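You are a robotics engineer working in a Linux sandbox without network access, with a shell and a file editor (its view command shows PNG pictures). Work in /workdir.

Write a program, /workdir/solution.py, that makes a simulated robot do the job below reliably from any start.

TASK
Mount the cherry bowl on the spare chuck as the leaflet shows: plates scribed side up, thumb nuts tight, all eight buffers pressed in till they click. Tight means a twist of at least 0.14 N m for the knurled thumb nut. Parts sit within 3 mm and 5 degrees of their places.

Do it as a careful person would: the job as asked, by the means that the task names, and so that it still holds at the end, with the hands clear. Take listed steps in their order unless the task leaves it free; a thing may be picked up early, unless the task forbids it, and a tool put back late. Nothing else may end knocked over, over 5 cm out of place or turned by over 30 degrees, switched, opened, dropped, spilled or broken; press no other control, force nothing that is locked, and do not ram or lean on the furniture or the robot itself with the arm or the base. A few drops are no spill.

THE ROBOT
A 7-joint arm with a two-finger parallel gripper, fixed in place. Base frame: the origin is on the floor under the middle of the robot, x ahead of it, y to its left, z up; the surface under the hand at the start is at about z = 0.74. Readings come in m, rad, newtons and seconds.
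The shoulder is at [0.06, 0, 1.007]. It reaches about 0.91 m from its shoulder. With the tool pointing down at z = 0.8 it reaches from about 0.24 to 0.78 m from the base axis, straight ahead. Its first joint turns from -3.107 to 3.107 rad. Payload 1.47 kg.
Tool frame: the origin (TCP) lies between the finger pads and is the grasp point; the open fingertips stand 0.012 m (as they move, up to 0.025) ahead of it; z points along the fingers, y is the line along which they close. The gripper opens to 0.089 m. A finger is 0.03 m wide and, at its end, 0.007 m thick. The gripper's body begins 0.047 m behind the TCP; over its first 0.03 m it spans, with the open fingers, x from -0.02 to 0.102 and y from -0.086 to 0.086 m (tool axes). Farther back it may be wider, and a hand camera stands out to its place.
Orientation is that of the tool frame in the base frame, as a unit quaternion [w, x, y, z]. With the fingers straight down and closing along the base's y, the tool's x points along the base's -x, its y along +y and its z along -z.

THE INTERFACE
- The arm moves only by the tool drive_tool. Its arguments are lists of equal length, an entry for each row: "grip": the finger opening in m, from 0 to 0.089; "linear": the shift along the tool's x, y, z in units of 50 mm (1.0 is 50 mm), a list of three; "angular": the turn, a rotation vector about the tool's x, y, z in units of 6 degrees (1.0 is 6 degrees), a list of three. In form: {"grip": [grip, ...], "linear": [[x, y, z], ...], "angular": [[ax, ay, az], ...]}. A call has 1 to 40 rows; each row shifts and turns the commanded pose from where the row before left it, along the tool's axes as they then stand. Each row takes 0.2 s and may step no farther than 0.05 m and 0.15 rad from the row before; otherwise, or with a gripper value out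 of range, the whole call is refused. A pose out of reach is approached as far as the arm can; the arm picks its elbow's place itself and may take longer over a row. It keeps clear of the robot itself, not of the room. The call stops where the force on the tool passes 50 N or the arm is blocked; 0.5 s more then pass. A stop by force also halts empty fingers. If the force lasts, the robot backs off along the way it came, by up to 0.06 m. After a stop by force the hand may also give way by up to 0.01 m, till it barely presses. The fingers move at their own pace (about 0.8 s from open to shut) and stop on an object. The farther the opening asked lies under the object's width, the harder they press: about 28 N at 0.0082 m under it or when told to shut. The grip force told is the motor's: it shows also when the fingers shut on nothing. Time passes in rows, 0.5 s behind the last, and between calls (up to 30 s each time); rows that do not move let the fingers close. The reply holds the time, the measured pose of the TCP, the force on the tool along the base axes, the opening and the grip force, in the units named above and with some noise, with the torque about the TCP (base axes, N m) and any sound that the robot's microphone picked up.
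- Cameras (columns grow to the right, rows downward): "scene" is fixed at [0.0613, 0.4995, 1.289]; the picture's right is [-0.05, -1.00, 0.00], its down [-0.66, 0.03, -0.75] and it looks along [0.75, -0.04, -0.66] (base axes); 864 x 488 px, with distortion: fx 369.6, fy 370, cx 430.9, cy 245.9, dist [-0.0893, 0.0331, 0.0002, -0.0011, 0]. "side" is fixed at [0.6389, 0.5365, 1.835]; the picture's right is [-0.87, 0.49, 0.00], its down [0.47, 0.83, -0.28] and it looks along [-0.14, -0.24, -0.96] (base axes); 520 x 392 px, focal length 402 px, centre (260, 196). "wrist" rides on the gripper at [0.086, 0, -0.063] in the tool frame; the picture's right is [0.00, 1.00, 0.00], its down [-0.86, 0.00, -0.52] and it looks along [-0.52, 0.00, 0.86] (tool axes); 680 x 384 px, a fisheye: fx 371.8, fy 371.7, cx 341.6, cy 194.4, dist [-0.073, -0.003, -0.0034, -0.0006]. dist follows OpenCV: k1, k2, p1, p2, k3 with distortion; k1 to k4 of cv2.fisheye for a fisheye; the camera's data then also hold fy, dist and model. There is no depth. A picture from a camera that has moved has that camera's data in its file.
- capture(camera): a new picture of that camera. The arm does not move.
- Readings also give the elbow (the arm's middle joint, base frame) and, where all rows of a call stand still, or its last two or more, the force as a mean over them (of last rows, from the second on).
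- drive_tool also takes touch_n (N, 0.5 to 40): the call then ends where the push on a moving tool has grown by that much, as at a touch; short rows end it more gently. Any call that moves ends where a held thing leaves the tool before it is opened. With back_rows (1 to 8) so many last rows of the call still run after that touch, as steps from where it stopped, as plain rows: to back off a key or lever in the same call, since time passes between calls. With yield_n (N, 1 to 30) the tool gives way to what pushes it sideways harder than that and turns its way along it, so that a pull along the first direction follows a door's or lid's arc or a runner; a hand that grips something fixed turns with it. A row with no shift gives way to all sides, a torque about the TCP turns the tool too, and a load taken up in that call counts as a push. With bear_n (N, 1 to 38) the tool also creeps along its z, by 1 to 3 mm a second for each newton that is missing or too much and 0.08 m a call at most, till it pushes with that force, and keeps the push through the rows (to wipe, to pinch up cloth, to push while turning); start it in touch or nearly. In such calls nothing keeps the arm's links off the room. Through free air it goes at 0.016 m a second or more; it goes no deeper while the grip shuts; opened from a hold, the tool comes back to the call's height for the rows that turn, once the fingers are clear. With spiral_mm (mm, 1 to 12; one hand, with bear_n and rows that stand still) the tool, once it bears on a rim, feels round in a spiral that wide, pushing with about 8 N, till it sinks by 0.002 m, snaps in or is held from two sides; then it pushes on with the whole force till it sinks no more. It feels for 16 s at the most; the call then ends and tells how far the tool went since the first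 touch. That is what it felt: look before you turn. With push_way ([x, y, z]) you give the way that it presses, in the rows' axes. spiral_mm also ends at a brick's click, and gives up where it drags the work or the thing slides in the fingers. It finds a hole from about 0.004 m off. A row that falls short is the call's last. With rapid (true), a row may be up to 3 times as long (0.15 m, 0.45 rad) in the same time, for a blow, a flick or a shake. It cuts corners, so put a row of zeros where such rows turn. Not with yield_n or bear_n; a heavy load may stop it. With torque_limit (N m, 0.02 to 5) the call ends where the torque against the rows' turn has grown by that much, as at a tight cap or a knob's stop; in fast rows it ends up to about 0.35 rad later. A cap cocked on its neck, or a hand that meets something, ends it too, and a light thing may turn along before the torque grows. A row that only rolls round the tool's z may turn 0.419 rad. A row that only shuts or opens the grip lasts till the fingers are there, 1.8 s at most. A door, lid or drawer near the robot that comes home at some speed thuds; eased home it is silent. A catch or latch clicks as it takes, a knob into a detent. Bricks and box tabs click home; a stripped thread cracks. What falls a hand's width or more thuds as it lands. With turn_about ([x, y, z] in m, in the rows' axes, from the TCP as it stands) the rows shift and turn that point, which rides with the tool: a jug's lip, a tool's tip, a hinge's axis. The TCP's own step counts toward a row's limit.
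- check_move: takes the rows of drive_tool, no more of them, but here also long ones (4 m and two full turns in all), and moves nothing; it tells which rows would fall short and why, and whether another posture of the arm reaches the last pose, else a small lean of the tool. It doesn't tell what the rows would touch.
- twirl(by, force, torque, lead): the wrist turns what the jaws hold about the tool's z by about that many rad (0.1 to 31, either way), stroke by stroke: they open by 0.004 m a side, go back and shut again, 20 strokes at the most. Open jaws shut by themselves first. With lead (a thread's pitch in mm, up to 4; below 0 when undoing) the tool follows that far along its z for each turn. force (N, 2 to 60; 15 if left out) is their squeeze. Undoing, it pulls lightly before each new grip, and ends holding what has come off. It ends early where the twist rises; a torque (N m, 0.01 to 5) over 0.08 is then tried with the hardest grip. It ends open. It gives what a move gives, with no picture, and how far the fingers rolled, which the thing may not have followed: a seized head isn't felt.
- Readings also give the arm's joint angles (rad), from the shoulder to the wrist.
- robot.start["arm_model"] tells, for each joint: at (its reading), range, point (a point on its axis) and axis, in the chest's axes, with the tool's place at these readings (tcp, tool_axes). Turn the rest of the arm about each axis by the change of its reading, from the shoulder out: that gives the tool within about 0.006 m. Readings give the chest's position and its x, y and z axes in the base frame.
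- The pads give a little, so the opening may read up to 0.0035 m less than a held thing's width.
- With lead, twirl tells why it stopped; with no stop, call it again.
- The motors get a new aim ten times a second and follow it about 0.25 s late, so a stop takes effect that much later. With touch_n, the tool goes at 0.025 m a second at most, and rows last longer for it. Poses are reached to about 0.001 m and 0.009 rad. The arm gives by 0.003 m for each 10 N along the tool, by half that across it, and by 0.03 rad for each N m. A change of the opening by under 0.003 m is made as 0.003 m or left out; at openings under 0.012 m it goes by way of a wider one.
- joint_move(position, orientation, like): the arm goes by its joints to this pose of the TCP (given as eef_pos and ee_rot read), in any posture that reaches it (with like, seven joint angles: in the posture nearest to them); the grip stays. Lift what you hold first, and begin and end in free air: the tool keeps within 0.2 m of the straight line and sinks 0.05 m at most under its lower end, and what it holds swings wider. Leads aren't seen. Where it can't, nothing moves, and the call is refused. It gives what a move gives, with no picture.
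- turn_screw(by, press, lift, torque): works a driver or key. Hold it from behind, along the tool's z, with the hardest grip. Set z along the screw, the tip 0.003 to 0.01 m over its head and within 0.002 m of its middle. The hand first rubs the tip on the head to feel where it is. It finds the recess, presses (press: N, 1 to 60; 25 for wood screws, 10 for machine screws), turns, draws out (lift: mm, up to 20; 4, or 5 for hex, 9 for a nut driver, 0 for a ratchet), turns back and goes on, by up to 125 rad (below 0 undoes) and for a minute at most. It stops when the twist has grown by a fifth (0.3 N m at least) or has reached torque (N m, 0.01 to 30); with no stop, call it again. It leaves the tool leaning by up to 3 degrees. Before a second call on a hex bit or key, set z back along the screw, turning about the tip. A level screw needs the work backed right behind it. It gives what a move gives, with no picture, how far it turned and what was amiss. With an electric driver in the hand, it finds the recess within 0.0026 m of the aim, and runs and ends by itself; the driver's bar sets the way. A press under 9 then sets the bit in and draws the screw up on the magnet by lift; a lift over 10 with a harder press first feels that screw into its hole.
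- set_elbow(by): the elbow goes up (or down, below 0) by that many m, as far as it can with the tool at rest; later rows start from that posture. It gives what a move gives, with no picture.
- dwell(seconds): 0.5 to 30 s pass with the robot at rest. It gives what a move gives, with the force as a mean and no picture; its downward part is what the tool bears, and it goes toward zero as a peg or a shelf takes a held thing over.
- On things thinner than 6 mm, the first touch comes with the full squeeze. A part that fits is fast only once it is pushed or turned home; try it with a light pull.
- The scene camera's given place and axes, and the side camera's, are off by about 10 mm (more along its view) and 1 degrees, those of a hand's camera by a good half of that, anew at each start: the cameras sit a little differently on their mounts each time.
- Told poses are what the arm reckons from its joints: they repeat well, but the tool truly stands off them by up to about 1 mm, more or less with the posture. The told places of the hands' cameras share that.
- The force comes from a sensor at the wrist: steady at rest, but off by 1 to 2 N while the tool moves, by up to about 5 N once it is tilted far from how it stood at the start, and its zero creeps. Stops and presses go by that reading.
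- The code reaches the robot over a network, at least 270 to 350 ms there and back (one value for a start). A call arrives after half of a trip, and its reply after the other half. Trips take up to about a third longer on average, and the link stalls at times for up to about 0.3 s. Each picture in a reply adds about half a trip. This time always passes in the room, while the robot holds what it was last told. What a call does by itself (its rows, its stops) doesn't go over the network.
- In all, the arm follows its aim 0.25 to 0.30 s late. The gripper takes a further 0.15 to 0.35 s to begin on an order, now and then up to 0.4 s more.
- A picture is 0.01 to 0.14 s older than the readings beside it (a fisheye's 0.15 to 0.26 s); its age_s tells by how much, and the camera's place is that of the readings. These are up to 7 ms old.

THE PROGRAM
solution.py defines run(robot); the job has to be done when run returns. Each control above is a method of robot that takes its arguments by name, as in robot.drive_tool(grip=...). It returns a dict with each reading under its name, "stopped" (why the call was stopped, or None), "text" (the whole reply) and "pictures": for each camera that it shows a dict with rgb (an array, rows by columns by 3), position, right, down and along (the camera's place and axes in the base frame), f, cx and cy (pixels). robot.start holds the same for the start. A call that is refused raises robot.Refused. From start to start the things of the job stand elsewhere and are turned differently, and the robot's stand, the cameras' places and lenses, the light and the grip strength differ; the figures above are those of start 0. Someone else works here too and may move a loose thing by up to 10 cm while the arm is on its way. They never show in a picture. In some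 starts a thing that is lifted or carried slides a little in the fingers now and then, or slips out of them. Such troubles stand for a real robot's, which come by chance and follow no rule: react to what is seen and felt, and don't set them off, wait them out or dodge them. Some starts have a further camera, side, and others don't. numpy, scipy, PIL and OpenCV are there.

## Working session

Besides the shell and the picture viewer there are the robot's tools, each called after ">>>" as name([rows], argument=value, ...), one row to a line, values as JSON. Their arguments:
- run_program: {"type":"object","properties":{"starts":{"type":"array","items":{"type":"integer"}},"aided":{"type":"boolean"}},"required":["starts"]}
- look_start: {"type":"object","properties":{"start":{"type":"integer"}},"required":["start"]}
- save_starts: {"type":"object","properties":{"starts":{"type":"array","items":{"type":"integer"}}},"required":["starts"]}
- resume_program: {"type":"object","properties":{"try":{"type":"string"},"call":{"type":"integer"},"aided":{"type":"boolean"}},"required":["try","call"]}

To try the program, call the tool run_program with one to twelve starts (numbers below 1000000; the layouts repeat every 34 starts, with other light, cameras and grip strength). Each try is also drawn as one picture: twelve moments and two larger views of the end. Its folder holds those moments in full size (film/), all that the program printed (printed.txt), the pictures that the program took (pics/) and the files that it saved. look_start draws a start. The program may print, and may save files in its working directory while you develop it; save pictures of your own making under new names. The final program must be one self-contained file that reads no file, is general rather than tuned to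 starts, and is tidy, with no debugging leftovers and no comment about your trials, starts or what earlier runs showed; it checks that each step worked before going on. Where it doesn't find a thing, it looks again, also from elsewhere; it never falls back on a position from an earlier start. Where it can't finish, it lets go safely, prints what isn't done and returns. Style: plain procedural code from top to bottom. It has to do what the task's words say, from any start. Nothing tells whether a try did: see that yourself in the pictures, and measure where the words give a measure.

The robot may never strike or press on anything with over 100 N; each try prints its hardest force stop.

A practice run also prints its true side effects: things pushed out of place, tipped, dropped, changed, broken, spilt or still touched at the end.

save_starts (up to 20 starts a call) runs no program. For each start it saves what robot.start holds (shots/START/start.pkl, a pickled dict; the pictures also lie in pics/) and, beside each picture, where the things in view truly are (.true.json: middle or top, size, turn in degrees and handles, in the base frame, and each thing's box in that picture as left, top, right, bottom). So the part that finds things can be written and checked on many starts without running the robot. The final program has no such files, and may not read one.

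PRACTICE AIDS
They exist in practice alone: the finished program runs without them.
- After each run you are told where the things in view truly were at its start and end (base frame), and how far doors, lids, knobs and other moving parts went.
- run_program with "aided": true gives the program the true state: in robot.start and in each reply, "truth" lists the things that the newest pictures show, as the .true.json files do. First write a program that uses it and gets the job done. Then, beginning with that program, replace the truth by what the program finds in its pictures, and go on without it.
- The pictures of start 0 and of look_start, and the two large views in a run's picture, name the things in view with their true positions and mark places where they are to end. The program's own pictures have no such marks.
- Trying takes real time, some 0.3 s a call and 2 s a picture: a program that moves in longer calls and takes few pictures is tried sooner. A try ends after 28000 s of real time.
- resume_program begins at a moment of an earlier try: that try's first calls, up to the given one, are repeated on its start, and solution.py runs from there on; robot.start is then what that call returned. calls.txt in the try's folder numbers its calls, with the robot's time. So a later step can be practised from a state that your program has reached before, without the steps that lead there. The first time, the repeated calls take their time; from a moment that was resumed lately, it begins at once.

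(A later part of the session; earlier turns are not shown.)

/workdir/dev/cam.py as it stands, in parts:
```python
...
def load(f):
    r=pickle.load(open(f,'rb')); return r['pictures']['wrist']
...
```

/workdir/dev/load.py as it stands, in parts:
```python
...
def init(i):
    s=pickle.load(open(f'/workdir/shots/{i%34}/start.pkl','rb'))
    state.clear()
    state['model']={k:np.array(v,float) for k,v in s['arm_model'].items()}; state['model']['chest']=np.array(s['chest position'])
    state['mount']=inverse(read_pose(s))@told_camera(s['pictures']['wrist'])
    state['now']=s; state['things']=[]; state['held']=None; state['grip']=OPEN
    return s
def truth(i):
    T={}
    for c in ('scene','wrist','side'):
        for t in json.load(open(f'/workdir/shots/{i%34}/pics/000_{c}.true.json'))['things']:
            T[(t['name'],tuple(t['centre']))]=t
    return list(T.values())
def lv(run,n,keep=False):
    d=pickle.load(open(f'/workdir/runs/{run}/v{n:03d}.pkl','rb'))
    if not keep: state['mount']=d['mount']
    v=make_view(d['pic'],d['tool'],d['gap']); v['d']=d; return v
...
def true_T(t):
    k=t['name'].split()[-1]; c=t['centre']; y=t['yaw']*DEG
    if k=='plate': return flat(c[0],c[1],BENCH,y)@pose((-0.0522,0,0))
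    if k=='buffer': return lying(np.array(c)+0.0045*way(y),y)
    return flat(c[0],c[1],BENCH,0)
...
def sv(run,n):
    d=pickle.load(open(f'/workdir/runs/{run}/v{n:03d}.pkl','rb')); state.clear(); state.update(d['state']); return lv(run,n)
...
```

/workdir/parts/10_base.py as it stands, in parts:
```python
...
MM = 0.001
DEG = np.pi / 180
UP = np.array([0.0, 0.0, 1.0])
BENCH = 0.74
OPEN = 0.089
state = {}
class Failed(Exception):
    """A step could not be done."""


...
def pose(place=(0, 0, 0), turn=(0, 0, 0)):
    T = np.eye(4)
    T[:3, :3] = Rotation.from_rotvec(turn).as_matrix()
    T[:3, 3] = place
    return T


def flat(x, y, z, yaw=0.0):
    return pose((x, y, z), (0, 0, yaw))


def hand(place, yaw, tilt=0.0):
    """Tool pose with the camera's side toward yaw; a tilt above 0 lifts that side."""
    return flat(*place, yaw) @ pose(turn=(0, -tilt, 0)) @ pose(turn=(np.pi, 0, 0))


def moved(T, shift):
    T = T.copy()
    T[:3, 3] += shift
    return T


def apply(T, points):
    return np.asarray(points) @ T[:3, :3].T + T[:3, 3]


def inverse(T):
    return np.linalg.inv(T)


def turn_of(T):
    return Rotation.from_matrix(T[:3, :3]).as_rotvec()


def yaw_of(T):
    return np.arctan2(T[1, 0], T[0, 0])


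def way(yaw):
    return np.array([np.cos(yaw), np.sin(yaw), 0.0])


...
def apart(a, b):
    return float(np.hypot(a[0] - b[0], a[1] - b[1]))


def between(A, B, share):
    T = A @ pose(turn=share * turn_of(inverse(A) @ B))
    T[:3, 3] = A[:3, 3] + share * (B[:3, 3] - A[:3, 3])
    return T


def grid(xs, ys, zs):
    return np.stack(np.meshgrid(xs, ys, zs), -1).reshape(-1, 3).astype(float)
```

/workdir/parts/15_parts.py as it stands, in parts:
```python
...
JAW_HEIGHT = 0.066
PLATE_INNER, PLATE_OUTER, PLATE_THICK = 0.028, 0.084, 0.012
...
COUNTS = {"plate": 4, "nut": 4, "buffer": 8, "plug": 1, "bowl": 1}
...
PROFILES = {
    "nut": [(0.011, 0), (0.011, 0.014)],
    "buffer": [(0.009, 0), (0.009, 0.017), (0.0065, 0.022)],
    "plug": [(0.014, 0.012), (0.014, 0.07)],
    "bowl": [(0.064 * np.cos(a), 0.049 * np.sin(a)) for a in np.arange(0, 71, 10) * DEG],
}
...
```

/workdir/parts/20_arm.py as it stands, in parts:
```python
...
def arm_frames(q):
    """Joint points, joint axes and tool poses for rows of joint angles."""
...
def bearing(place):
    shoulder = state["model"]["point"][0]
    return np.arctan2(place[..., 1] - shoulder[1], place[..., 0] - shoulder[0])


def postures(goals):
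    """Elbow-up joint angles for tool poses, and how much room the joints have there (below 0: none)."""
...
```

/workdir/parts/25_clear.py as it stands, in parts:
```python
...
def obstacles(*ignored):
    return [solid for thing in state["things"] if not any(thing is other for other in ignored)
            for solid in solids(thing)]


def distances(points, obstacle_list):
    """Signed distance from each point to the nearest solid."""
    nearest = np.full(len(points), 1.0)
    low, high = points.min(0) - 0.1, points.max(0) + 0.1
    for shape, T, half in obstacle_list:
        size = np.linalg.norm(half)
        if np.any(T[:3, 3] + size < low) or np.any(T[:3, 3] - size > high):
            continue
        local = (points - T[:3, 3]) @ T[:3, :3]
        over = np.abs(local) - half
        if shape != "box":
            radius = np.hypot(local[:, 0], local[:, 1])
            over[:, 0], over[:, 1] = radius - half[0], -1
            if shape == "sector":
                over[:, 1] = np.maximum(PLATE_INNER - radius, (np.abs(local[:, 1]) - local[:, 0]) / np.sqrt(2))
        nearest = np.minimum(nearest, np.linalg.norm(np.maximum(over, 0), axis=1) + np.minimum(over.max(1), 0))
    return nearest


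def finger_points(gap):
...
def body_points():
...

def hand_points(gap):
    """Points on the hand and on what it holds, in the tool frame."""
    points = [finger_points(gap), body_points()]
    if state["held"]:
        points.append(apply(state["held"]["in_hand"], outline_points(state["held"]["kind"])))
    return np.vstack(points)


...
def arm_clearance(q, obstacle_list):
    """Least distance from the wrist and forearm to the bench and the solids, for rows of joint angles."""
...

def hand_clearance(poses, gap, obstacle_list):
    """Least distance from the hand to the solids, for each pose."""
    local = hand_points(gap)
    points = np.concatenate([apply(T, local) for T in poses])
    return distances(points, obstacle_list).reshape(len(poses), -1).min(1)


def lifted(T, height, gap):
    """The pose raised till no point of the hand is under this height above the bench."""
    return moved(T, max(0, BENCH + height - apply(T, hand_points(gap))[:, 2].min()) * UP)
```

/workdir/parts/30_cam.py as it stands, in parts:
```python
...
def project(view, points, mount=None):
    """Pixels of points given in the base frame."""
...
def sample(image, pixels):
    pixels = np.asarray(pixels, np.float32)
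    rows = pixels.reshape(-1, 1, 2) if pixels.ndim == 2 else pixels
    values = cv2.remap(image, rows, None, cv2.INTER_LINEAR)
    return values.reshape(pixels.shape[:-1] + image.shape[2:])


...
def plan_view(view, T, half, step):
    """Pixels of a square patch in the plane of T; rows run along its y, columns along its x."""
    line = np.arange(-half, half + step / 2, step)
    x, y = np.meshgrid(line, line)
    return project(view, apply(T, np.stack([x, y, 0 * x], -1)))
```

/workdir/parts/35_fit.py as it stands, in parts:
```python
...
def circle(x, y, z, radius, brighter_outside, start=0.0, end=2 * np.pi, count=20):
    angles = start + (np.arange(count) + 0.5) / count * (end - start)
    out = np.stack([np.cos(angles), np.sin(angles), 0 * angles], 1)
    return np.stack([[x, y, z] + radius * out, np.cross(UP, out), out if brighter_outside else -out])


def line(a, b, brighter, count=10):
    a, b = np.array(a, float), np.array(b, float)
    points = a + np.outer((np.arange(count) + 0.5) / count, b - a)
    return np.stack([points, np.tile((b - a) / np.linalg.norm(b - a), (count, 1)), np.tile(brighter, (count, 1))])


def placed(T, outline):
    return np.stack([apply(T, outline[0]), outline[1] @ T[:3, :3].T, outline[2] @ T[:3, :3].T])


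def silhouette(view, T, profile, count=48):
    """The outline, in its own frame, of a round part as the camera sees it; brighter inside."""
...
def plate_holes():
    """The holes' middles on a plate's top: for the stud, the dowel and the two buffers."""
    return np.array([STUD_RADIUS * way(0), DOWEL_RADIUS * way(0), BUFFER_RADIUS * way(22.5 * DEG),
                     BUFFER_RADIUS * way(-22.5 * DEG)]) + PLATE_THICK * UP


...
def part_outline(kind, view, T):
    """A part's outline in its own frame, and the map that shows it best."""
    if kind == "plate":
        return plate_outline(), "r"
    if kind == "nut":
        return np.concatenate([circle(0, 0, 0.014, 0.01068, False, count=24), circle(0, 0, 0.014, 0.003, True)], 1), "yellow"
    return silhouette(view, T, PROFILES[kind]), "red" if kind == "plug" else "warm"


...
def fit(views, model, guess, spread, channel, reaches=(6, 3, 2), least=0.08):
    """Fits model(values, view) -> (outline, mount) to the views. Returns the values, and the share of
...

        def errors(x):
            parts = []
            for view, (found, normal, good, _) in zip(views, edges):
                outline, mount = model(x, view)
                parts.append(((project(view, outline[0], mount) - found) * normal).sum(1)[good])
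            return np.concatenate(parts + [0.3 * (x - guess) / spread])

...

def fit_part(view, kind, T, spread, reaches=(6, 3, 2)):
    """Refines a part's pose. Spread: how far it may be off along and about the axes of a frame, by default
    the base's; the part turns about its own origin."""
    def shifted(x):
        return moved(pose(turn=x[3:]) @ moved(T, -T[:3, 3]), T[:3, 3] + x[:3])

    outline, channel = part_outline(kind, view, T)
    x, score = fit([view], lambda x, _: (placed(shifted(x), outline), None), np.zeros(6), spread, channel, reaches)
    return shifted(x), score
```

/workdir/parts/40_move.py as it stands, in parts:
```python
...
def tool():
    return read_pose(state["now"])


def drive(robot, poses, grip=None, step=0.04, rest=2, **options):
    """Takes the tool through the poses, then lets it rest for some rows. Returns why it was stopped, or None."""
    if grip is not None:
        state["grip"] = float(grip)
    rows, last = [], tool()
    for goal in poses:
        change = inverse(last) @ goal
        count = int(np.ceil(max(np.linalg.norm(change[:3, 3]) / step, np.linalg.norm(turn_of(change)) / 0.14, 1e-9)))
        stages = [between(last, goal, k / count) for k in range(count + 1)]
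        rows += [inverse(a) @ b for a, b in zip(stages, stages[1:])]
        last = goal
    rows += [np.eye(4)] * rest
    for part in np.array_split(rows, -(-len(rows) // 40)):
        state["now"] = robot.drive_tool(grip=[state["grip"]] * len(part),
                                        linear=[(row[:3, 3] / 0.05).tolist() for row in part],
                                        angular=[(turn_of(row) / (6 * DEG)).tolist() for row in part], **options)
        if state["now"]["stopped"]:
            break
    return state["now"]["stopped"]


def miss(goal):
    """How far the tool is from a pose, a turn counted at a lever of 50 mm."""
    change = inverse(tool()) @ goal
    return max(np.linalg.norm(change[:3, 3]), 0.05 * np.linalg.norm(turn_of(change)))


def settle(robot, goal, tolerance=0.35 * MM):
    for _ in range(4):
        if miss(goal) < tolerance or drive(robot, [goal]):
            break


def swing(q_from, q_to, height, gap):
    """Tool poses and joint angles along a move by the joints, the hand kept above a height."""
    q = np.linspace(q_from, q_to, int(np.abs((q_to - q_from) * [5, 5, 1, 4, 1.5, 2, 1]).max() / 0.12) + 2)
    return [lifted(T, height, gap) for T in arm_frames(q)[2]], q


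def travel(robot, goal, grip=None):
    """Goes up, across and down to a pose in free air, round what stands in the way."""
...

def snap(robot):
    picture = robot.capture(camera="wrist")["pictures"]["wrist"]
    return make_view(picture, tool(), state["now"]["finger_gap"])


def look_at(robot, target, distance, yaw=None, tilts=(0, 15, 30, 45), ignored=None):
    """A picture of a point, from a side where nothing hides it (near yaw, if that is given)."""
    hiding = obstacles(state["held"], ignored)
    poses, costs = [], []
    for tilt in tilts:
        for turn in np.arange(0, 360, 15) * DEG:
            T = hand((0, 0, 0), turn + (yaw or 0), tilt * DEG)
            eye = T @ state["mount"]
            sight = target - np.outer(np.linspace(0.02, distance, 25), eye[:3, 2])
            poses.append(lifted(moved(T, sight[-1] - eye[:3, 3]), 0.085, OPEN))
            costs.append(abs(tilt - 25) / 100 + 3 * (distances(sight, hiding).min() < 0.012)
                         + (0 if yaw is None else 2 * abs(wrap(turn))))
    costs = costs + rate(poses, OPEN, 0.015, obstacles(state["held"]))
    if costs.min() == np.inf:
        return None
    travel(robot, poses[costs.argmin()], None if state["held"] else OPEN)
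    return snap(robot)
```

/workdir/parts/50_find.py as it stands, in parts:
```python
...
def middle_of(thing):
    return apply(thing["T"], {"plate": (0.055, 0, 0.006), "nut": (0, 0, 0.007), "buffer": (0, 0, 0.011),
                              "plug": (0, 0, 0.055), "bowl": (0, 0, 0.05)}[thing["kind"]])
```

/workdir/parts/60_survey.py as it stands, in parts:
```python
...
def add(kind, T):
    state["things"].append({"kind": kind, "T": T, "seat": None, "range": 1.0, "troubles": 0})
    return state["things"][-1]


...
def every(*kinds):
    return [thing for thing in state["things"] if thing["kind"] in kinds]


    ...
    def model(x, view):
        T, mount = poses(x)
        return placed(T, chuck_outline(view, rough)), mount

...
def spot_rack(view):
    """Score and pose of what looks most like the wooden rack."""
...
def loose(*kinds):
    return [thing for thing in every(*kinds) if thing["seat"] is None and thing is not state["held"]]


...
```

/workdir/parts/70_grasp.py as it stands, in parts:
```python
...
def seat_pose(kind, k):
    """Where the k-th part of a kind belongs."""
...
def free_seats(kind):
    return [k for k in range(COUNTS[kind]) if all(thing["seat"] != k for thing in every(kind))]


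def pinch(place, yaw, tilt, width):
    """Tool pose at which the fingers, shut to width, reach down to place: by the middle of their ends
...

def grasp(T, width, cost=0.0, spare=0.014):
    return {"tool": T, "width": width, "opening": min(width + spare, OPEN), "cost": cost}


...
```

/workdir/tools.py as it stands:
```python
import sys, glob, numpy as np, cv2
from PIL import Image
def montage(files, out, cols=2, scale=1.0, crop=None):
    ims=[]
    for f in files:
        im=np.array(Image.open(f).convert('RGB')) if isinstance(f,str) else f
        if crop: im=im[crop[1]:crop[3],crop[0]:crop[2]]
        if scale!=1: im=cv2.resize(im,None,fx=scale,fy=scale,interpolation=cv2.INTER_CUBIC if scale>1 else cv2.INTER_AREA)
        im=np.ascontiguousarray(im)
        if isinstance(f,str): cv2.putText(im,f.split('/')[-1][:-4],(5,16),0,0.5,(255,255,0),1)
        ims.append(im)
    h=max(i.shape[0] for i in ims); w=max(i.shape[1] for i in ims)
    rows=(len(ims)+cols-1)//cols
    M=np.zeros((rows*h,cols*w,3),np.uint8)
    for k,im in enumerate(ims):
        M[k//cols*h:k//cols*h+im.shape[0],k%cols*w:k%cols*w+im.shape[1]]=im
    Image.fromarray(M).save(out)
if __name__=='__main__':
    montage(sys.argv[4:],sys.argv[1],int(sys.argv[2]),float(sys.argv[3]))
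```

```bash
cd /workdir && python3 - <<'E'
p='parts/10_base.py'; s=open(p).read()
s=s.replace('''    """A step could not be done."""
''','''    """A step cannot be done."""


class Setback(Exception):
    """Something went amiss that another try may put right."""
''')
open(p,'w').write(s)

p='parts/25_clear.py'; s=open(p).read()
s=s.replace('''def hand_clearance(poses, gap, obstacle_list):
    """Least distance from the hand to the solids, for each pose."""
    local = hand_points(gap)
    points = np.concatenate([apply(T, local) for T in poses])
    return distances(points, obstacle_list).reshape(len(poses), -1).min(1)
''','''def clearance(poses, points, obstacle_list):
    """Least distance from the points to the solids, for each pose of the points' frame."""
    placed_points = np.concatenate([apply(T, points) for T in poses])
    return distances(placed_points, obstacle_list).reshape(len(poses), -1).min(1)
''')
s=s.replace('''def hand_points(gap):
    """Points on the hand and on what it holds, in the tool frame."""
    points = [finger_points(gap), body_points()]
    if state["held"]:''','''def hand_points(gap, load=True):
    """Points on the hand and, with load, on what it holds, in the tool frame."""
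    points = [finger_points(gap), body_points()]
    if load and state["held"]:''')
s=s.replace('''    low, high = points.min(0) - 0.1, points.max(0) + 0.1
    for shape, T, half in obstacle_list:
        size = np.linalg.norm(half)
        if np.any(T[:3, 3] + size < low) or np.any(T[:3, 3] - size > high):
            continue
        local = (points - T[:3, 3]) @ T[:3, :3]
''','''    squares = (points ** 2).sum(1)
    for shape, T, half in obstacle_list:
        middle = T[:3, 3]
        near = np.flatnonzero(squares - 2 * points @ middle + middle @ middle < (np.linalg.norm(half) + 0.09) ** 2)
        local = (points[near] - middle) @ T[:3, :3]
''').replace('''        nearest = np.minimum(nearest, np.linalg.norm(np.maximum(over, 0), axis=1) + np.minimum(over.max(1), 0))''','''        away = np.linalg.norm(np.maximum(over, 0), axis=1) + np.minimum(over.max(1), 0)
        nearest[near] = np.minimum(nearest[near], away)''').replace('nearest = np.full(len(points), 1.0)','nearest = np.full(len(points), 0.09)').replace('to the nearest solid."""','to the nearest solid, 0.09 m at the most."""')
s=s.replace('''def lifted(T, height, gap):
    """The pose raised till no point of the hand is under this height above the bench."""
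    return moved(T, max(0, BENCH + height - apply(T, hand_points(gap))[:, 2].min()) * UP)''','''def lifted(T, height, points):
    """The pose raised till none of its points is under this height above the bench."""
    return moved(T, max(0, BENCH + height - apply(T, points)[:, 2].min()) * UP)''')
open(p,'w').write(s)

p='parts/35_fit.py'; s=open(p).read()
a=s.index("        def errors(x):"); b=s.index("def fit_part")
s=s[:a]+'''        def misses(x):
            parts = []
            for view, (found, normal, good, _) in zip(views, edges):
                outline, mount = model(x, view)
                parts.append(((project(view, outline[0], mount) - found) * normal).sum(1)[good])
            return np.concatenate(parts)

        def errors(x):
            return np.append(reach / 5 * np.arcsinh(misses(x) / (reach / 5)), 0.5 * (x - guess) / spread)

        values = least_squares(errors, values, x_scale=spread, max_nfev=15).x
    in_sight = sum(edge[3].sum() for edge in edges)
    total = sum(len(edge[3]) for edge in edges)
    return values, (np.abs(misses(values)) < 0.8).sum() / max(in_sight, 0.4 * total)


'''+s[b:]
open(p,'w').write(s)

p='parts/40_move.py'; s=open(p).read()
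a=s.index("def drive"); b=s.index("def snap")
s=s[:a]+'''def drive(robot, poses, grip=None, step=0.04, rest=2, **options):
    """Takes the tool through the poses, then lets it rest for some rows. Returns why it was stopped, or None."""
    if grip is not None:
        state["grip"] = float(grip)
    rows, last = [], tool()
    for goal in poses:
        change = inverse(last) @ goal
        count = int(np.ceil(max(np.linalg.norm(change[:3, 3]) / step, np.linalg.norm(turn_of(change)) / 0.14, 1e-9)))
        stages = [between(last, goal, k / count) for k in range(count + 1)]
        rows += [inverse(a) @ b for a, b in zip(stages, stages[1:])]
        last = goal
    rows += [np.eye(4)] * rest
    for part in np.array_split(rows, -(-len(rows) // 40)):
        state["now"] = robot.drive_tool(grip=[state["grip"]] * len(part),
                                        linear=[(row[:3, 3] / 0.05).tolist() for row in part],
                                        angular=[(turn_of(row) / (6 * DEG)).tolist() for row in part], **options)
        if state["held"] and state["now"]["finger_gap"] < state["held"]["grasp"]["width"] - 0.007:
            raise Setback("the %s slipped out of the fingers" % state["held"]["kind"])
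        if state["now"]["stopped"]:
            break
    return state["now"]["stopped"]


def miss(goal):
    """How far the tool is from a pose, a turn counted at a lever of 50 mm."""
    change = inverse(tool()) @ goal
    return max(np.linalg.norm(change[:3, 3]), 0.05 * np.linalg.norm(turn_of(change)))


def overhead(T, height, points):
    """The pose lifted to a height, and drawn in toward the shoulder if it is out of reach there."""
    poses = [moved(lifted(T, height, points), -back * way(bearing(T[:3, 3]))) for back in np.arange(0, 0.16, 0.01)]
    return poses[np.argmax(postures(poses)[1] > 0)]


def swing(q_from, q_to, height, points):
    """Tool poses and joint angles along a move by the joints, the hand kept above a height."""
    q = np.linspace(q_from, q_to, int(np.abs((q_to - q_from) * [5, 5, 1, 4, 1.5, 2, 1]).max() / 0.12) + 2)
    return [lifted(T, height, points) for T in arm_frames(q)[2]], q


def travel(robot, goal, grip=None):
    """Goes up, across and down to a pose in free air, round what stands in the way."""
    points = hand_points(max(state["now"]["finger_gap"], grip or 0))
    solid_list = obstacles(state["held"])
    for height, detour in ((0.085, False), (0.12, False), (0.12, True), (0.2, False), (0.2, True), (0.29, False)):
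        stops = [overhead(tool(), height, points), overhead(goal, height, points)]
        if detour:
            side = bearing((tool()[:3, 3] + goal[:3, 3]) / 2)
            stops.insert(1, lifted(hand(state["model"]["point"][0] + 0.42 * way(side), side), height, points))
        q_stops = postures(stops)[0]
        q_stops[0, 6] += 2 * np.pi * round((state["now"]["joint angles"][6] - q_stops[0, 6]) / (2 * np.pi))
        legs = [swing(a, b, height, points) for a, b in zip(q_stops, q_stops[1:])]
        route = [T for poses, _ in legs for T in poses[1:]][:-1] + [stops[-1]]
        if min(clearance(route, points, solid_list).min(),
               arm_clearance(np.vstack([q for _, q in legs]), solid_list).min()) > 0.008:
            break
    else:
        raise Setback("there was no clear way for the arm")
    stopped = drive(robot, [stops[0]] + route + [goal], grip, rest=3)
    if not stopped and 2 * MM < miss(goal) < 0.03:
        stopped = drive(robot, [goal], rest=3)
    if stopped or miss(goal) > 4 * MM:
        raise Setback("the arm did not get to its goal (%s)" % stopped)


def rate(paths, points, margin, solid_list):
    """A cost for each path of tool poses, from the joints' room and the clearance of the arm and of the hand's
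    points; infinite where one of them is lacking."""
    paths = np.array(paths)
    costs = np.zeros(len(paths))
    for k in range(paths.shape[1]):
        left = np.flatnonzero(costs < np.inf)
        if len(left):
            poses = paths[left, k]
            q, room = postures(poses)
            clear = np.minimum(clearance(poses, points, solid_list), arm_clearance(q, solid_list) - 0.01)
            effort = np.abs(q - state["now"]["joint angles"]) @ [0.05, 0, 0, 0, 0.05, 0, 0.05]
            cost = effort + 2 * np.maximum(0.3 - room, 0) + 200 * np.maximum(margin + 5 * MM - clear, 0)
            costs[left] = np.maximum(costs[left], np.where((room > 0) & (clear > margin), cost, np.inf))
    return costs


'''+s[b:]
s=s.replace("poses.append(lifted(moved(T, sight[-1] - eye[:3, 3]), 0.085, OPEN))","paths.append([lifted(moved(T, sight[-1] - eye[:3, 3]), 0.085, points)])").replace("    poses, costs = [], []\n","    points, paths, costs = hand_points(OPEN), [], []\n").replace('rate(poses, OPEN, 0.015,','rate(paths, points, 0.015,').replace("travel(robot, poses[costs.argmin()],","travel(robot, paths[costs.argmin()][0],")
open(p,'w').write(s)

p='parts/70_grasp.py'; s=open(p).read()
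s=s[:s.index("def grasp(")]+'''def pinches(thing, final):
    """Ways to pinch a thing where it lies: place, yaw, tilt, width and a cost. The final ones allow it to be
    put on its seat; the others do for moving it."""
    kind, T = thing["kind"], thing["T"]
    tilts = np.array([0] if final else [0, -20, 15, 30, 45, 55]) * DEG
    if kind == "plate":
        return [(apply(T, 0.0538 * way(off) + 0.0015 * UP), yaw_of(T) + off + side, tilt, 0.0604, 3 * abs(off) + abs(tilt))
                for off in np.array([0] if final else [0, -12, 12]) * DEG for side in (-np.pi / 2, np.pi / 2)
                for tilt in tilts]
    if kind == "buffer":
        to_pin, low = np.arctan2(-T[1, 2], -T[0, 2]), -0.0075 * UP
        if final:
            return [(apply(T, (0, 0, along)) + low, to_pin, tilt * DEG, 0.018, cost)
                    for tilt, along, cost in ((58, 0.0135, 0), (52, 0.0155, 0.1), (45, 0.018, 0.3))]
        return ([(apply(T, (0, 0, along)) + low, to_pin + side, tilt, 0.018, abs(tilt) + 50 * abs(along - 0.009))
                 for along in (0.009, 0.001, 0.017) for side in (0, np.pi) for tilt in tilts]
                + [(apply(T, (0, 0, 0.0065)) + low, to_pin + side, tilt, 0.031, 0.6 + abs(tilt))
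                   for side in (-np.pi / 2, np.pi / 2) for tilt in tilts])
    width, low = {"nut": (0.022, 0.003), "plug": (0.028, 0.05), "bowl": (0.044, 0.0485)}[kind]
    return [(T[:3, 3] + low * UP, yaw, tilt, width, abs(tilt)) for yaw in np.arange(0, 360, 15) * DEG for tilt in tilts]


def grasps(thing, final, solid_list):
    """The grasps that are in reach and clear, best first."""
    found = []
    ways = pinches(thing, final)
    for width in {way_[3] for way_ in ways}:
        for spare, extra in ((0.014, 0), (0.007, 0.8)):
            options = [{"tool": pinch(*way_[:4]), "width": width, "opening": width + spare, "cost": way_[4] + extra}
                       for way_ in ways if way_[3] == width]
            paths = [[moved(option["tool"], rise * UP) for rise in (0, 0.018, 0.04)] for option in options]
            for option, cost in zip(options, rate(paths, hand_points(width + spare, False), 0.001, solid_list)):
                if cost < np.inf:
                    found.append({**option, "cost": option["cost"] + cost})
    return sorted(found, key=lambda option: option["cost"])


def seating(thing, in_hand, opening):
    """The best free seat for a thing held like this: its number and the thing's pose there; None if there is none."""
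    kind = thing["kind"]
    spins = [0] if kind == "plate" else np.arange(0, 360, 15) * DEG
    options = [(k, seat_pose(kind, k) @ flat(0, 0, 0, spin)) for k in free_seats(kind) for spin in spins]
    paths = [[moved(T @ inverse(in_hand), rise * UP) for rise in (0.0005, 0.03)] for _, T in options]
    costs = rate(paths, hand_points(opening, False), 0.0003, obstacles(thing))
    return options[costs.argmin()] if costs.min() < np.inf else None


def final_grasp(thing):
    """A grasp with which a thing can go straight to a seat, or None."""
    for grasp in grasps(thing, True, obstacles(thing))[:4]:
        if seating(thing, inverse(grasp["tool"]) @ thing["T"], grasp["opening"]):
            return grasp
    return None


def resting_place(thing, in_hand, opening):
    """A pose on a free part of the bench, near by, where a thing held like this can be put and taken up well."""
    others, chuck = obstacles(thing), every("chuck")[0]["T"][:3, 3]
    middle, size = middle_of(thing), {"plate": 0.06, "bowl": 0.064}.get(thing["kind"], 0.015)
    spots = apply(state["bench"], grid(np.arange(-0.18, 0.17, 0.03), np.arange(-0.39, 0.43, 0.03), [0.005]))
    reach = np.linalg.norm((spots - state["model"]["point"][0])[:, :2], axis=1)
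    room = distances(spots, others) - size
    good = (room > 0.02) & (reach > 0.3) & (reach < 0.66) & (np.linalg.norm((spots - chuck)[:, :2], axis=1) > 0.135 + size)
    costs = 3 * np.linalg.norm(spots - middle, axis=1) + 4 * np.abs(reach - 0.5) - 15 * np.minimum(room, 0.06)
    order = [k for k in np.argsort(costs) if good[k]]
    for batch in (order[:8], order[8:40:2], order[40::4]):
        options = [(costs[k], flat(*spots[k, :2], 0, yaw) @ moved(thing["T"], -middle * [1, 1, 0]))
                   for k in batch for yaw in np.arange(0, 360, 20) * DEG]
        if not options:
            continue
        paths = [[T @ inverse(in_hand)] for _, T in options]
        totals = [cost for cost, _ in options] + rate(paths, hand_points(opening, False), 0.004, others)
        for k in np.argsort(totals)[:(totals < np.inf).sum()][:60]:
            there = {**thing, "T": options[k][1]}
            for grasp in grasps(there, True, others)[:2]:
                if grasp["cost"] < 1 and seating(thing, inverse(grasp["tool"]) @ there["T"], grasp["opening"]):
                    return there["T"]
    return None
'''
open(p,'w').write(s)
E
cat > dev/t9.py <<'E'
exec(open('/workdir/dev/load.py').read())
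import time
CH=pickle.load(open('dev/chucks.pkl','rb'))
CH[19]=flat(0.5042,0.1124,BENCH); CH[27]=flat(0.5544,-0.0383,BENCH)
def world(i):
    init(i); B=CH[i].copy(); B[2,3]=BENCH; state['bench']=B
    add('column',flat(0.06,0,BENCH)); add('chuck',moved(B,JAW_HEIGHT*UP)); add('leaflet',B@flat(0.19,0,0)); add('rack',B@flat(0.08,-0.234,0))
    for t in truth(i): add(t['name'].split()[-1],true_T(t))
def job(i):
    world(i); out=[]; t0=time.time(); n=[0,0,0]
    for th in loose(*COUNTS):
        if final_grasp(th): n[0]+=1; continue
        gs=grasps(th,False,obstacles(th)); m=middle_of(th); b=apply(inverse(state['bench']),m)
        if gs:
            n[1]+=1
            if resting_place(th,inverse(gs[0]['tool'])@th['T'],gs[0]['opening']) is None: out.append('NOPLACE '+th['kind'])
            continue
        n[2]+=1; out.append('%s r%.2f b(%.2f,%.2f)'%(th['kind'],apart(m,(0.06,0)),b[0],b[1]))
    return '%d %s %.0fs %s'%(i,n,time.time()-t0,' | '.join(out))
if __name__=='__main__':
    from multiprocessing import Pool
    for r in Pool().imap(job,[i for i in range(34) if i in CH]): print(r)
E
nproc; OMP_NUM_THREADS=1 OPENBLAS_NUM_THREADS=1 timeout 560 python3 dev/t9.py
```

```text
2
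0 [9, 6, 1] 4s nut r0.78 b(0.22,0.18)
1 [10, 6, 0] 4s 
2 [11, 4, 1] 4s plate r0.74 b(0.24,0.36)
3 [13, 2, 1] 3s plate r0.79 b(0.12,0.34)
4 [9, 7, 0] 4s 
5 [12, 3, 1] 3s buffer r0.72 b(0.22,-0.19)
6 [11, 5, 0] 4s 
7 [10, 6, 0] 4s 
8 [10, 6, 0] 4s 
9 [11, 4, 1] 3s buffer r0.74 b(0.13,-0.24)
10 [12, 4, 0] 4s 
11 [12, 3, 1] 3s buffer r0.60 b(0.08,-0.12)
12 [13, 2, 1] 3s buffer r0.40 b(-0.03,-0.08)
13 [12, 4, 0] 4s 
14 [10, 6, 0] 4s 
15 [12, 2, 2] 3s buffer r0.38 b(-0.08,-0.03) | buffer r0.78 b(0.27,-0.26)
16 [9, 6, 1] 4s buffer r0.76 b(0.20,-0.23)
17 [9, 7, 0] 5s 
18 [11, 5, 0] 4s 
19 [9, 6, 1] 4s buffer r0.70 b(0.25,-0.19)
20 [10, 5, 1] 4s plate r0.53 b(-0.00,0.09)
21 [14, 2, 0] 3s 
22 [9, 7, 0] 4s 
23 [14, 1, 1] 3s buffer r0.31 b(-0.08,-0.03)
24 [12, 3, 1] 3s buffer r0.59 b(0.02,-0.28)
25 [11, 5, 0] 4s 
26 [11, 3, 2] 3s buffer r0.73 b(0.14,-0.27) | buffer r0.83 b(0.24,-0.28)
27 [9, 7, 0] 4s 
28 [11, 5, 0] 4s 
30 [10, 5, 1] 4s buffer r0.86 b(0.21,-0.25)
31 [10, 6, 0] 4s 
32 [11, 5, 0] 4s 
33 [11, 3, 2] 3s plate r0.76 b(0.19,0.25) | buffer r0.65 b(0.03,-0.20)
```

```bash
cd /workdir && python3 - <<'E'
p='parts/35_fit.py'; s=open(p).read()
s=s[:s.index("def fit_part")]+'''def fit_part(view, kind, T, spread, reaches=(6, 3, 2), frame=np.eye(4)):
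    """Refines a part's pose; returns it with a score. Spread tells how far it may be off along and about
    the axes of frame."""
    axes = frame[:3, :3]

    def shifted(x):
        return moved(pose(turn=axes @ x[3:]) @ moved(T, -T[:3, 3]), T[:3, 3] + axes @ x[:3])

    outline, channel = part_outline(kind, view, T)
    x, score = fit([view], lambda x, _: (placed(shifted(x), outline), None), np.zeros(6),
                   np.maximum(spread, 1e-6), channel, reaches)
    return shifted(x), score


def fit_resting(view, kind, T, reaches):
    """Refines the pose of a part that rests on something level."""
    return fit_part(view, kind, T, (0.004, 0.004, 0, 0, 0, 0.1 if kind in ("plate", "buffer", "rack") else 0), reaches)
'''
s=s.replace('''    return silhouette(view, T, PROFILES[kind])''','''    if kind == "rack":
        holes = grid([-0.02, 0.02], [-0.075, -0.025, 0.025, 0.075], [0.018])
        return np.concatenate([circle(*hole, 0.0037, True, count=10) for hole in holes], 1), "r"
    return silhouette(view, T, PROFILES[kind])''')
open(p,'w').write(s)
E
cat dev/t2.py | head -20; python3 - <<'E'
exec(open('/workdir/dev/load.py').read())
run='006_start0'; init(0); state['mount']=pickle.load(open(f'runs/{run}/mount.pkl','rb'))
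ims=[]
for n in (7,10):
    v=lv(run,n,True); state['bench']=flat(0.505,0.2124,BENCH); sc,T=spot_rack(v)
    P=plan_view(v,moved(T,0.018*UP),0.11,0.0003); im=sample(v['rgb'],P).copy()
    for k in range(-11,12):
        c=int((0.11+k*0.01)/0.0003); cv2.line(im,(c,0),(c,im.shape[0]),(255,255,0) if k else (255,0,0),1); cv2.line(im,(0,c),(im.shape[1],c),(255,255,0) if k else (255,0,0),1)
    ims.append(im[:,150:-150])
tools.montage(ims,'tmp/m.png',2,1)
# plate bias
for n in (18,24):
    v=sv('008_start0',n); th=min(every('plate'),key=lambda t:apart(middle_of(t),v['tool'][:3,3]))
    T,sc=fit_part(v,'plate',th['T'],(0.003,0.003,0.003,0.03,0.03,0.05)); print((inverse(th['T'])@T)[:3,3]*1000,turn_of(inverse(th['T'])@T)/DEG,sc)
    def model(x,_):
        e=[circle(0,0,PLATE_THICK,x[3],False,-43*DEG,43*DEG,24),circle(0,0,PLATE_THICK,x[4],True,-38*DEG,38*DEG,8)]
        for side in (-45*DEG,45*DEG):
            st=x[5]*way(-side)+PLATE_THICK*UP; e.append(line(st+0.03*way(side),st+0.08*way(side),way(-side)))
        return placed(th['T']@flat(x[0],x[1],0,x[2]),np.concatenate(e+[circle(*h,x[6],True,count=16) for h in plate_holes()],1)),None
    print(fit([v],model,[0,0,0,0.084,0.028,0.0005,0.0037],[0.003,0.003,0.05,0.002,0.002,0.002,0.002],'r'))
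E
```

```text
exec(open('/workdir/dev/load.py').read())
def wood(view):
    return (view["red"] > 0.4) & (view["red"] < 0.8) & (view["blue"] < -0.25) & (view["blue"] > -0.62)
def rack_holes(view, z):
    """hole centres on level z"""
    mid = on_level(view, [view["cx"], view["cy"]], z)
    step=0.4*MM; half=0.12
    T=flat(*mid); px=plan_view(view,T,half,step)
    g=sample(view['grey'],px); free=sample(view['free'],px); w=sample(wood(view).astype(np.float32),px)
    bg=cv2.morphologyEx(g,cv2.MORPH_CLOSE,np.ones((33,33)))
    dark=1-g/np.maximum(bg,1e-3)
    n,lab,st,cen=cv2.connectedComponentsWithStats((dark>0.35).astype(np.uint8))
    out=[]
    for k in range(1,n):
        a=st[k,4]*step**2*1e6
        if not 25<a<90 or max(st[k,2:4])*step>0.011: continue
        yy,xx=np.indices(g.shape); r=np.hypot(xx-cen[k,0],yy-cen[k,1])*step
        ring=(r>0.006)&(r<0.008)
        if w[ring].mean()<0.8 or free[ring].min()<0.99: continue
        wt=np.clip(dark-0.25,0,0.2)*(r<0.006)
[ 0.0596 -1.3732 -0.1385] [-0.5725  0.7521  0.2268] 0.7586206896551724
(array([ 0.0001, -0.0006,  0.0075,  0.0842,  0.0279,  0.0011,  0.0034]), np.float64(0.7586206896551724))
[ 0.1912  0.3049 -0.2667] [ 0.3627  0.4976 -0.1358] 0.8275862068965517
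(array([ 0.0001, -0.0003, -0.0027,  0.0841,  0.0278,  0.0008,  0.0036]), np.float64(0.8448275862068966))
```

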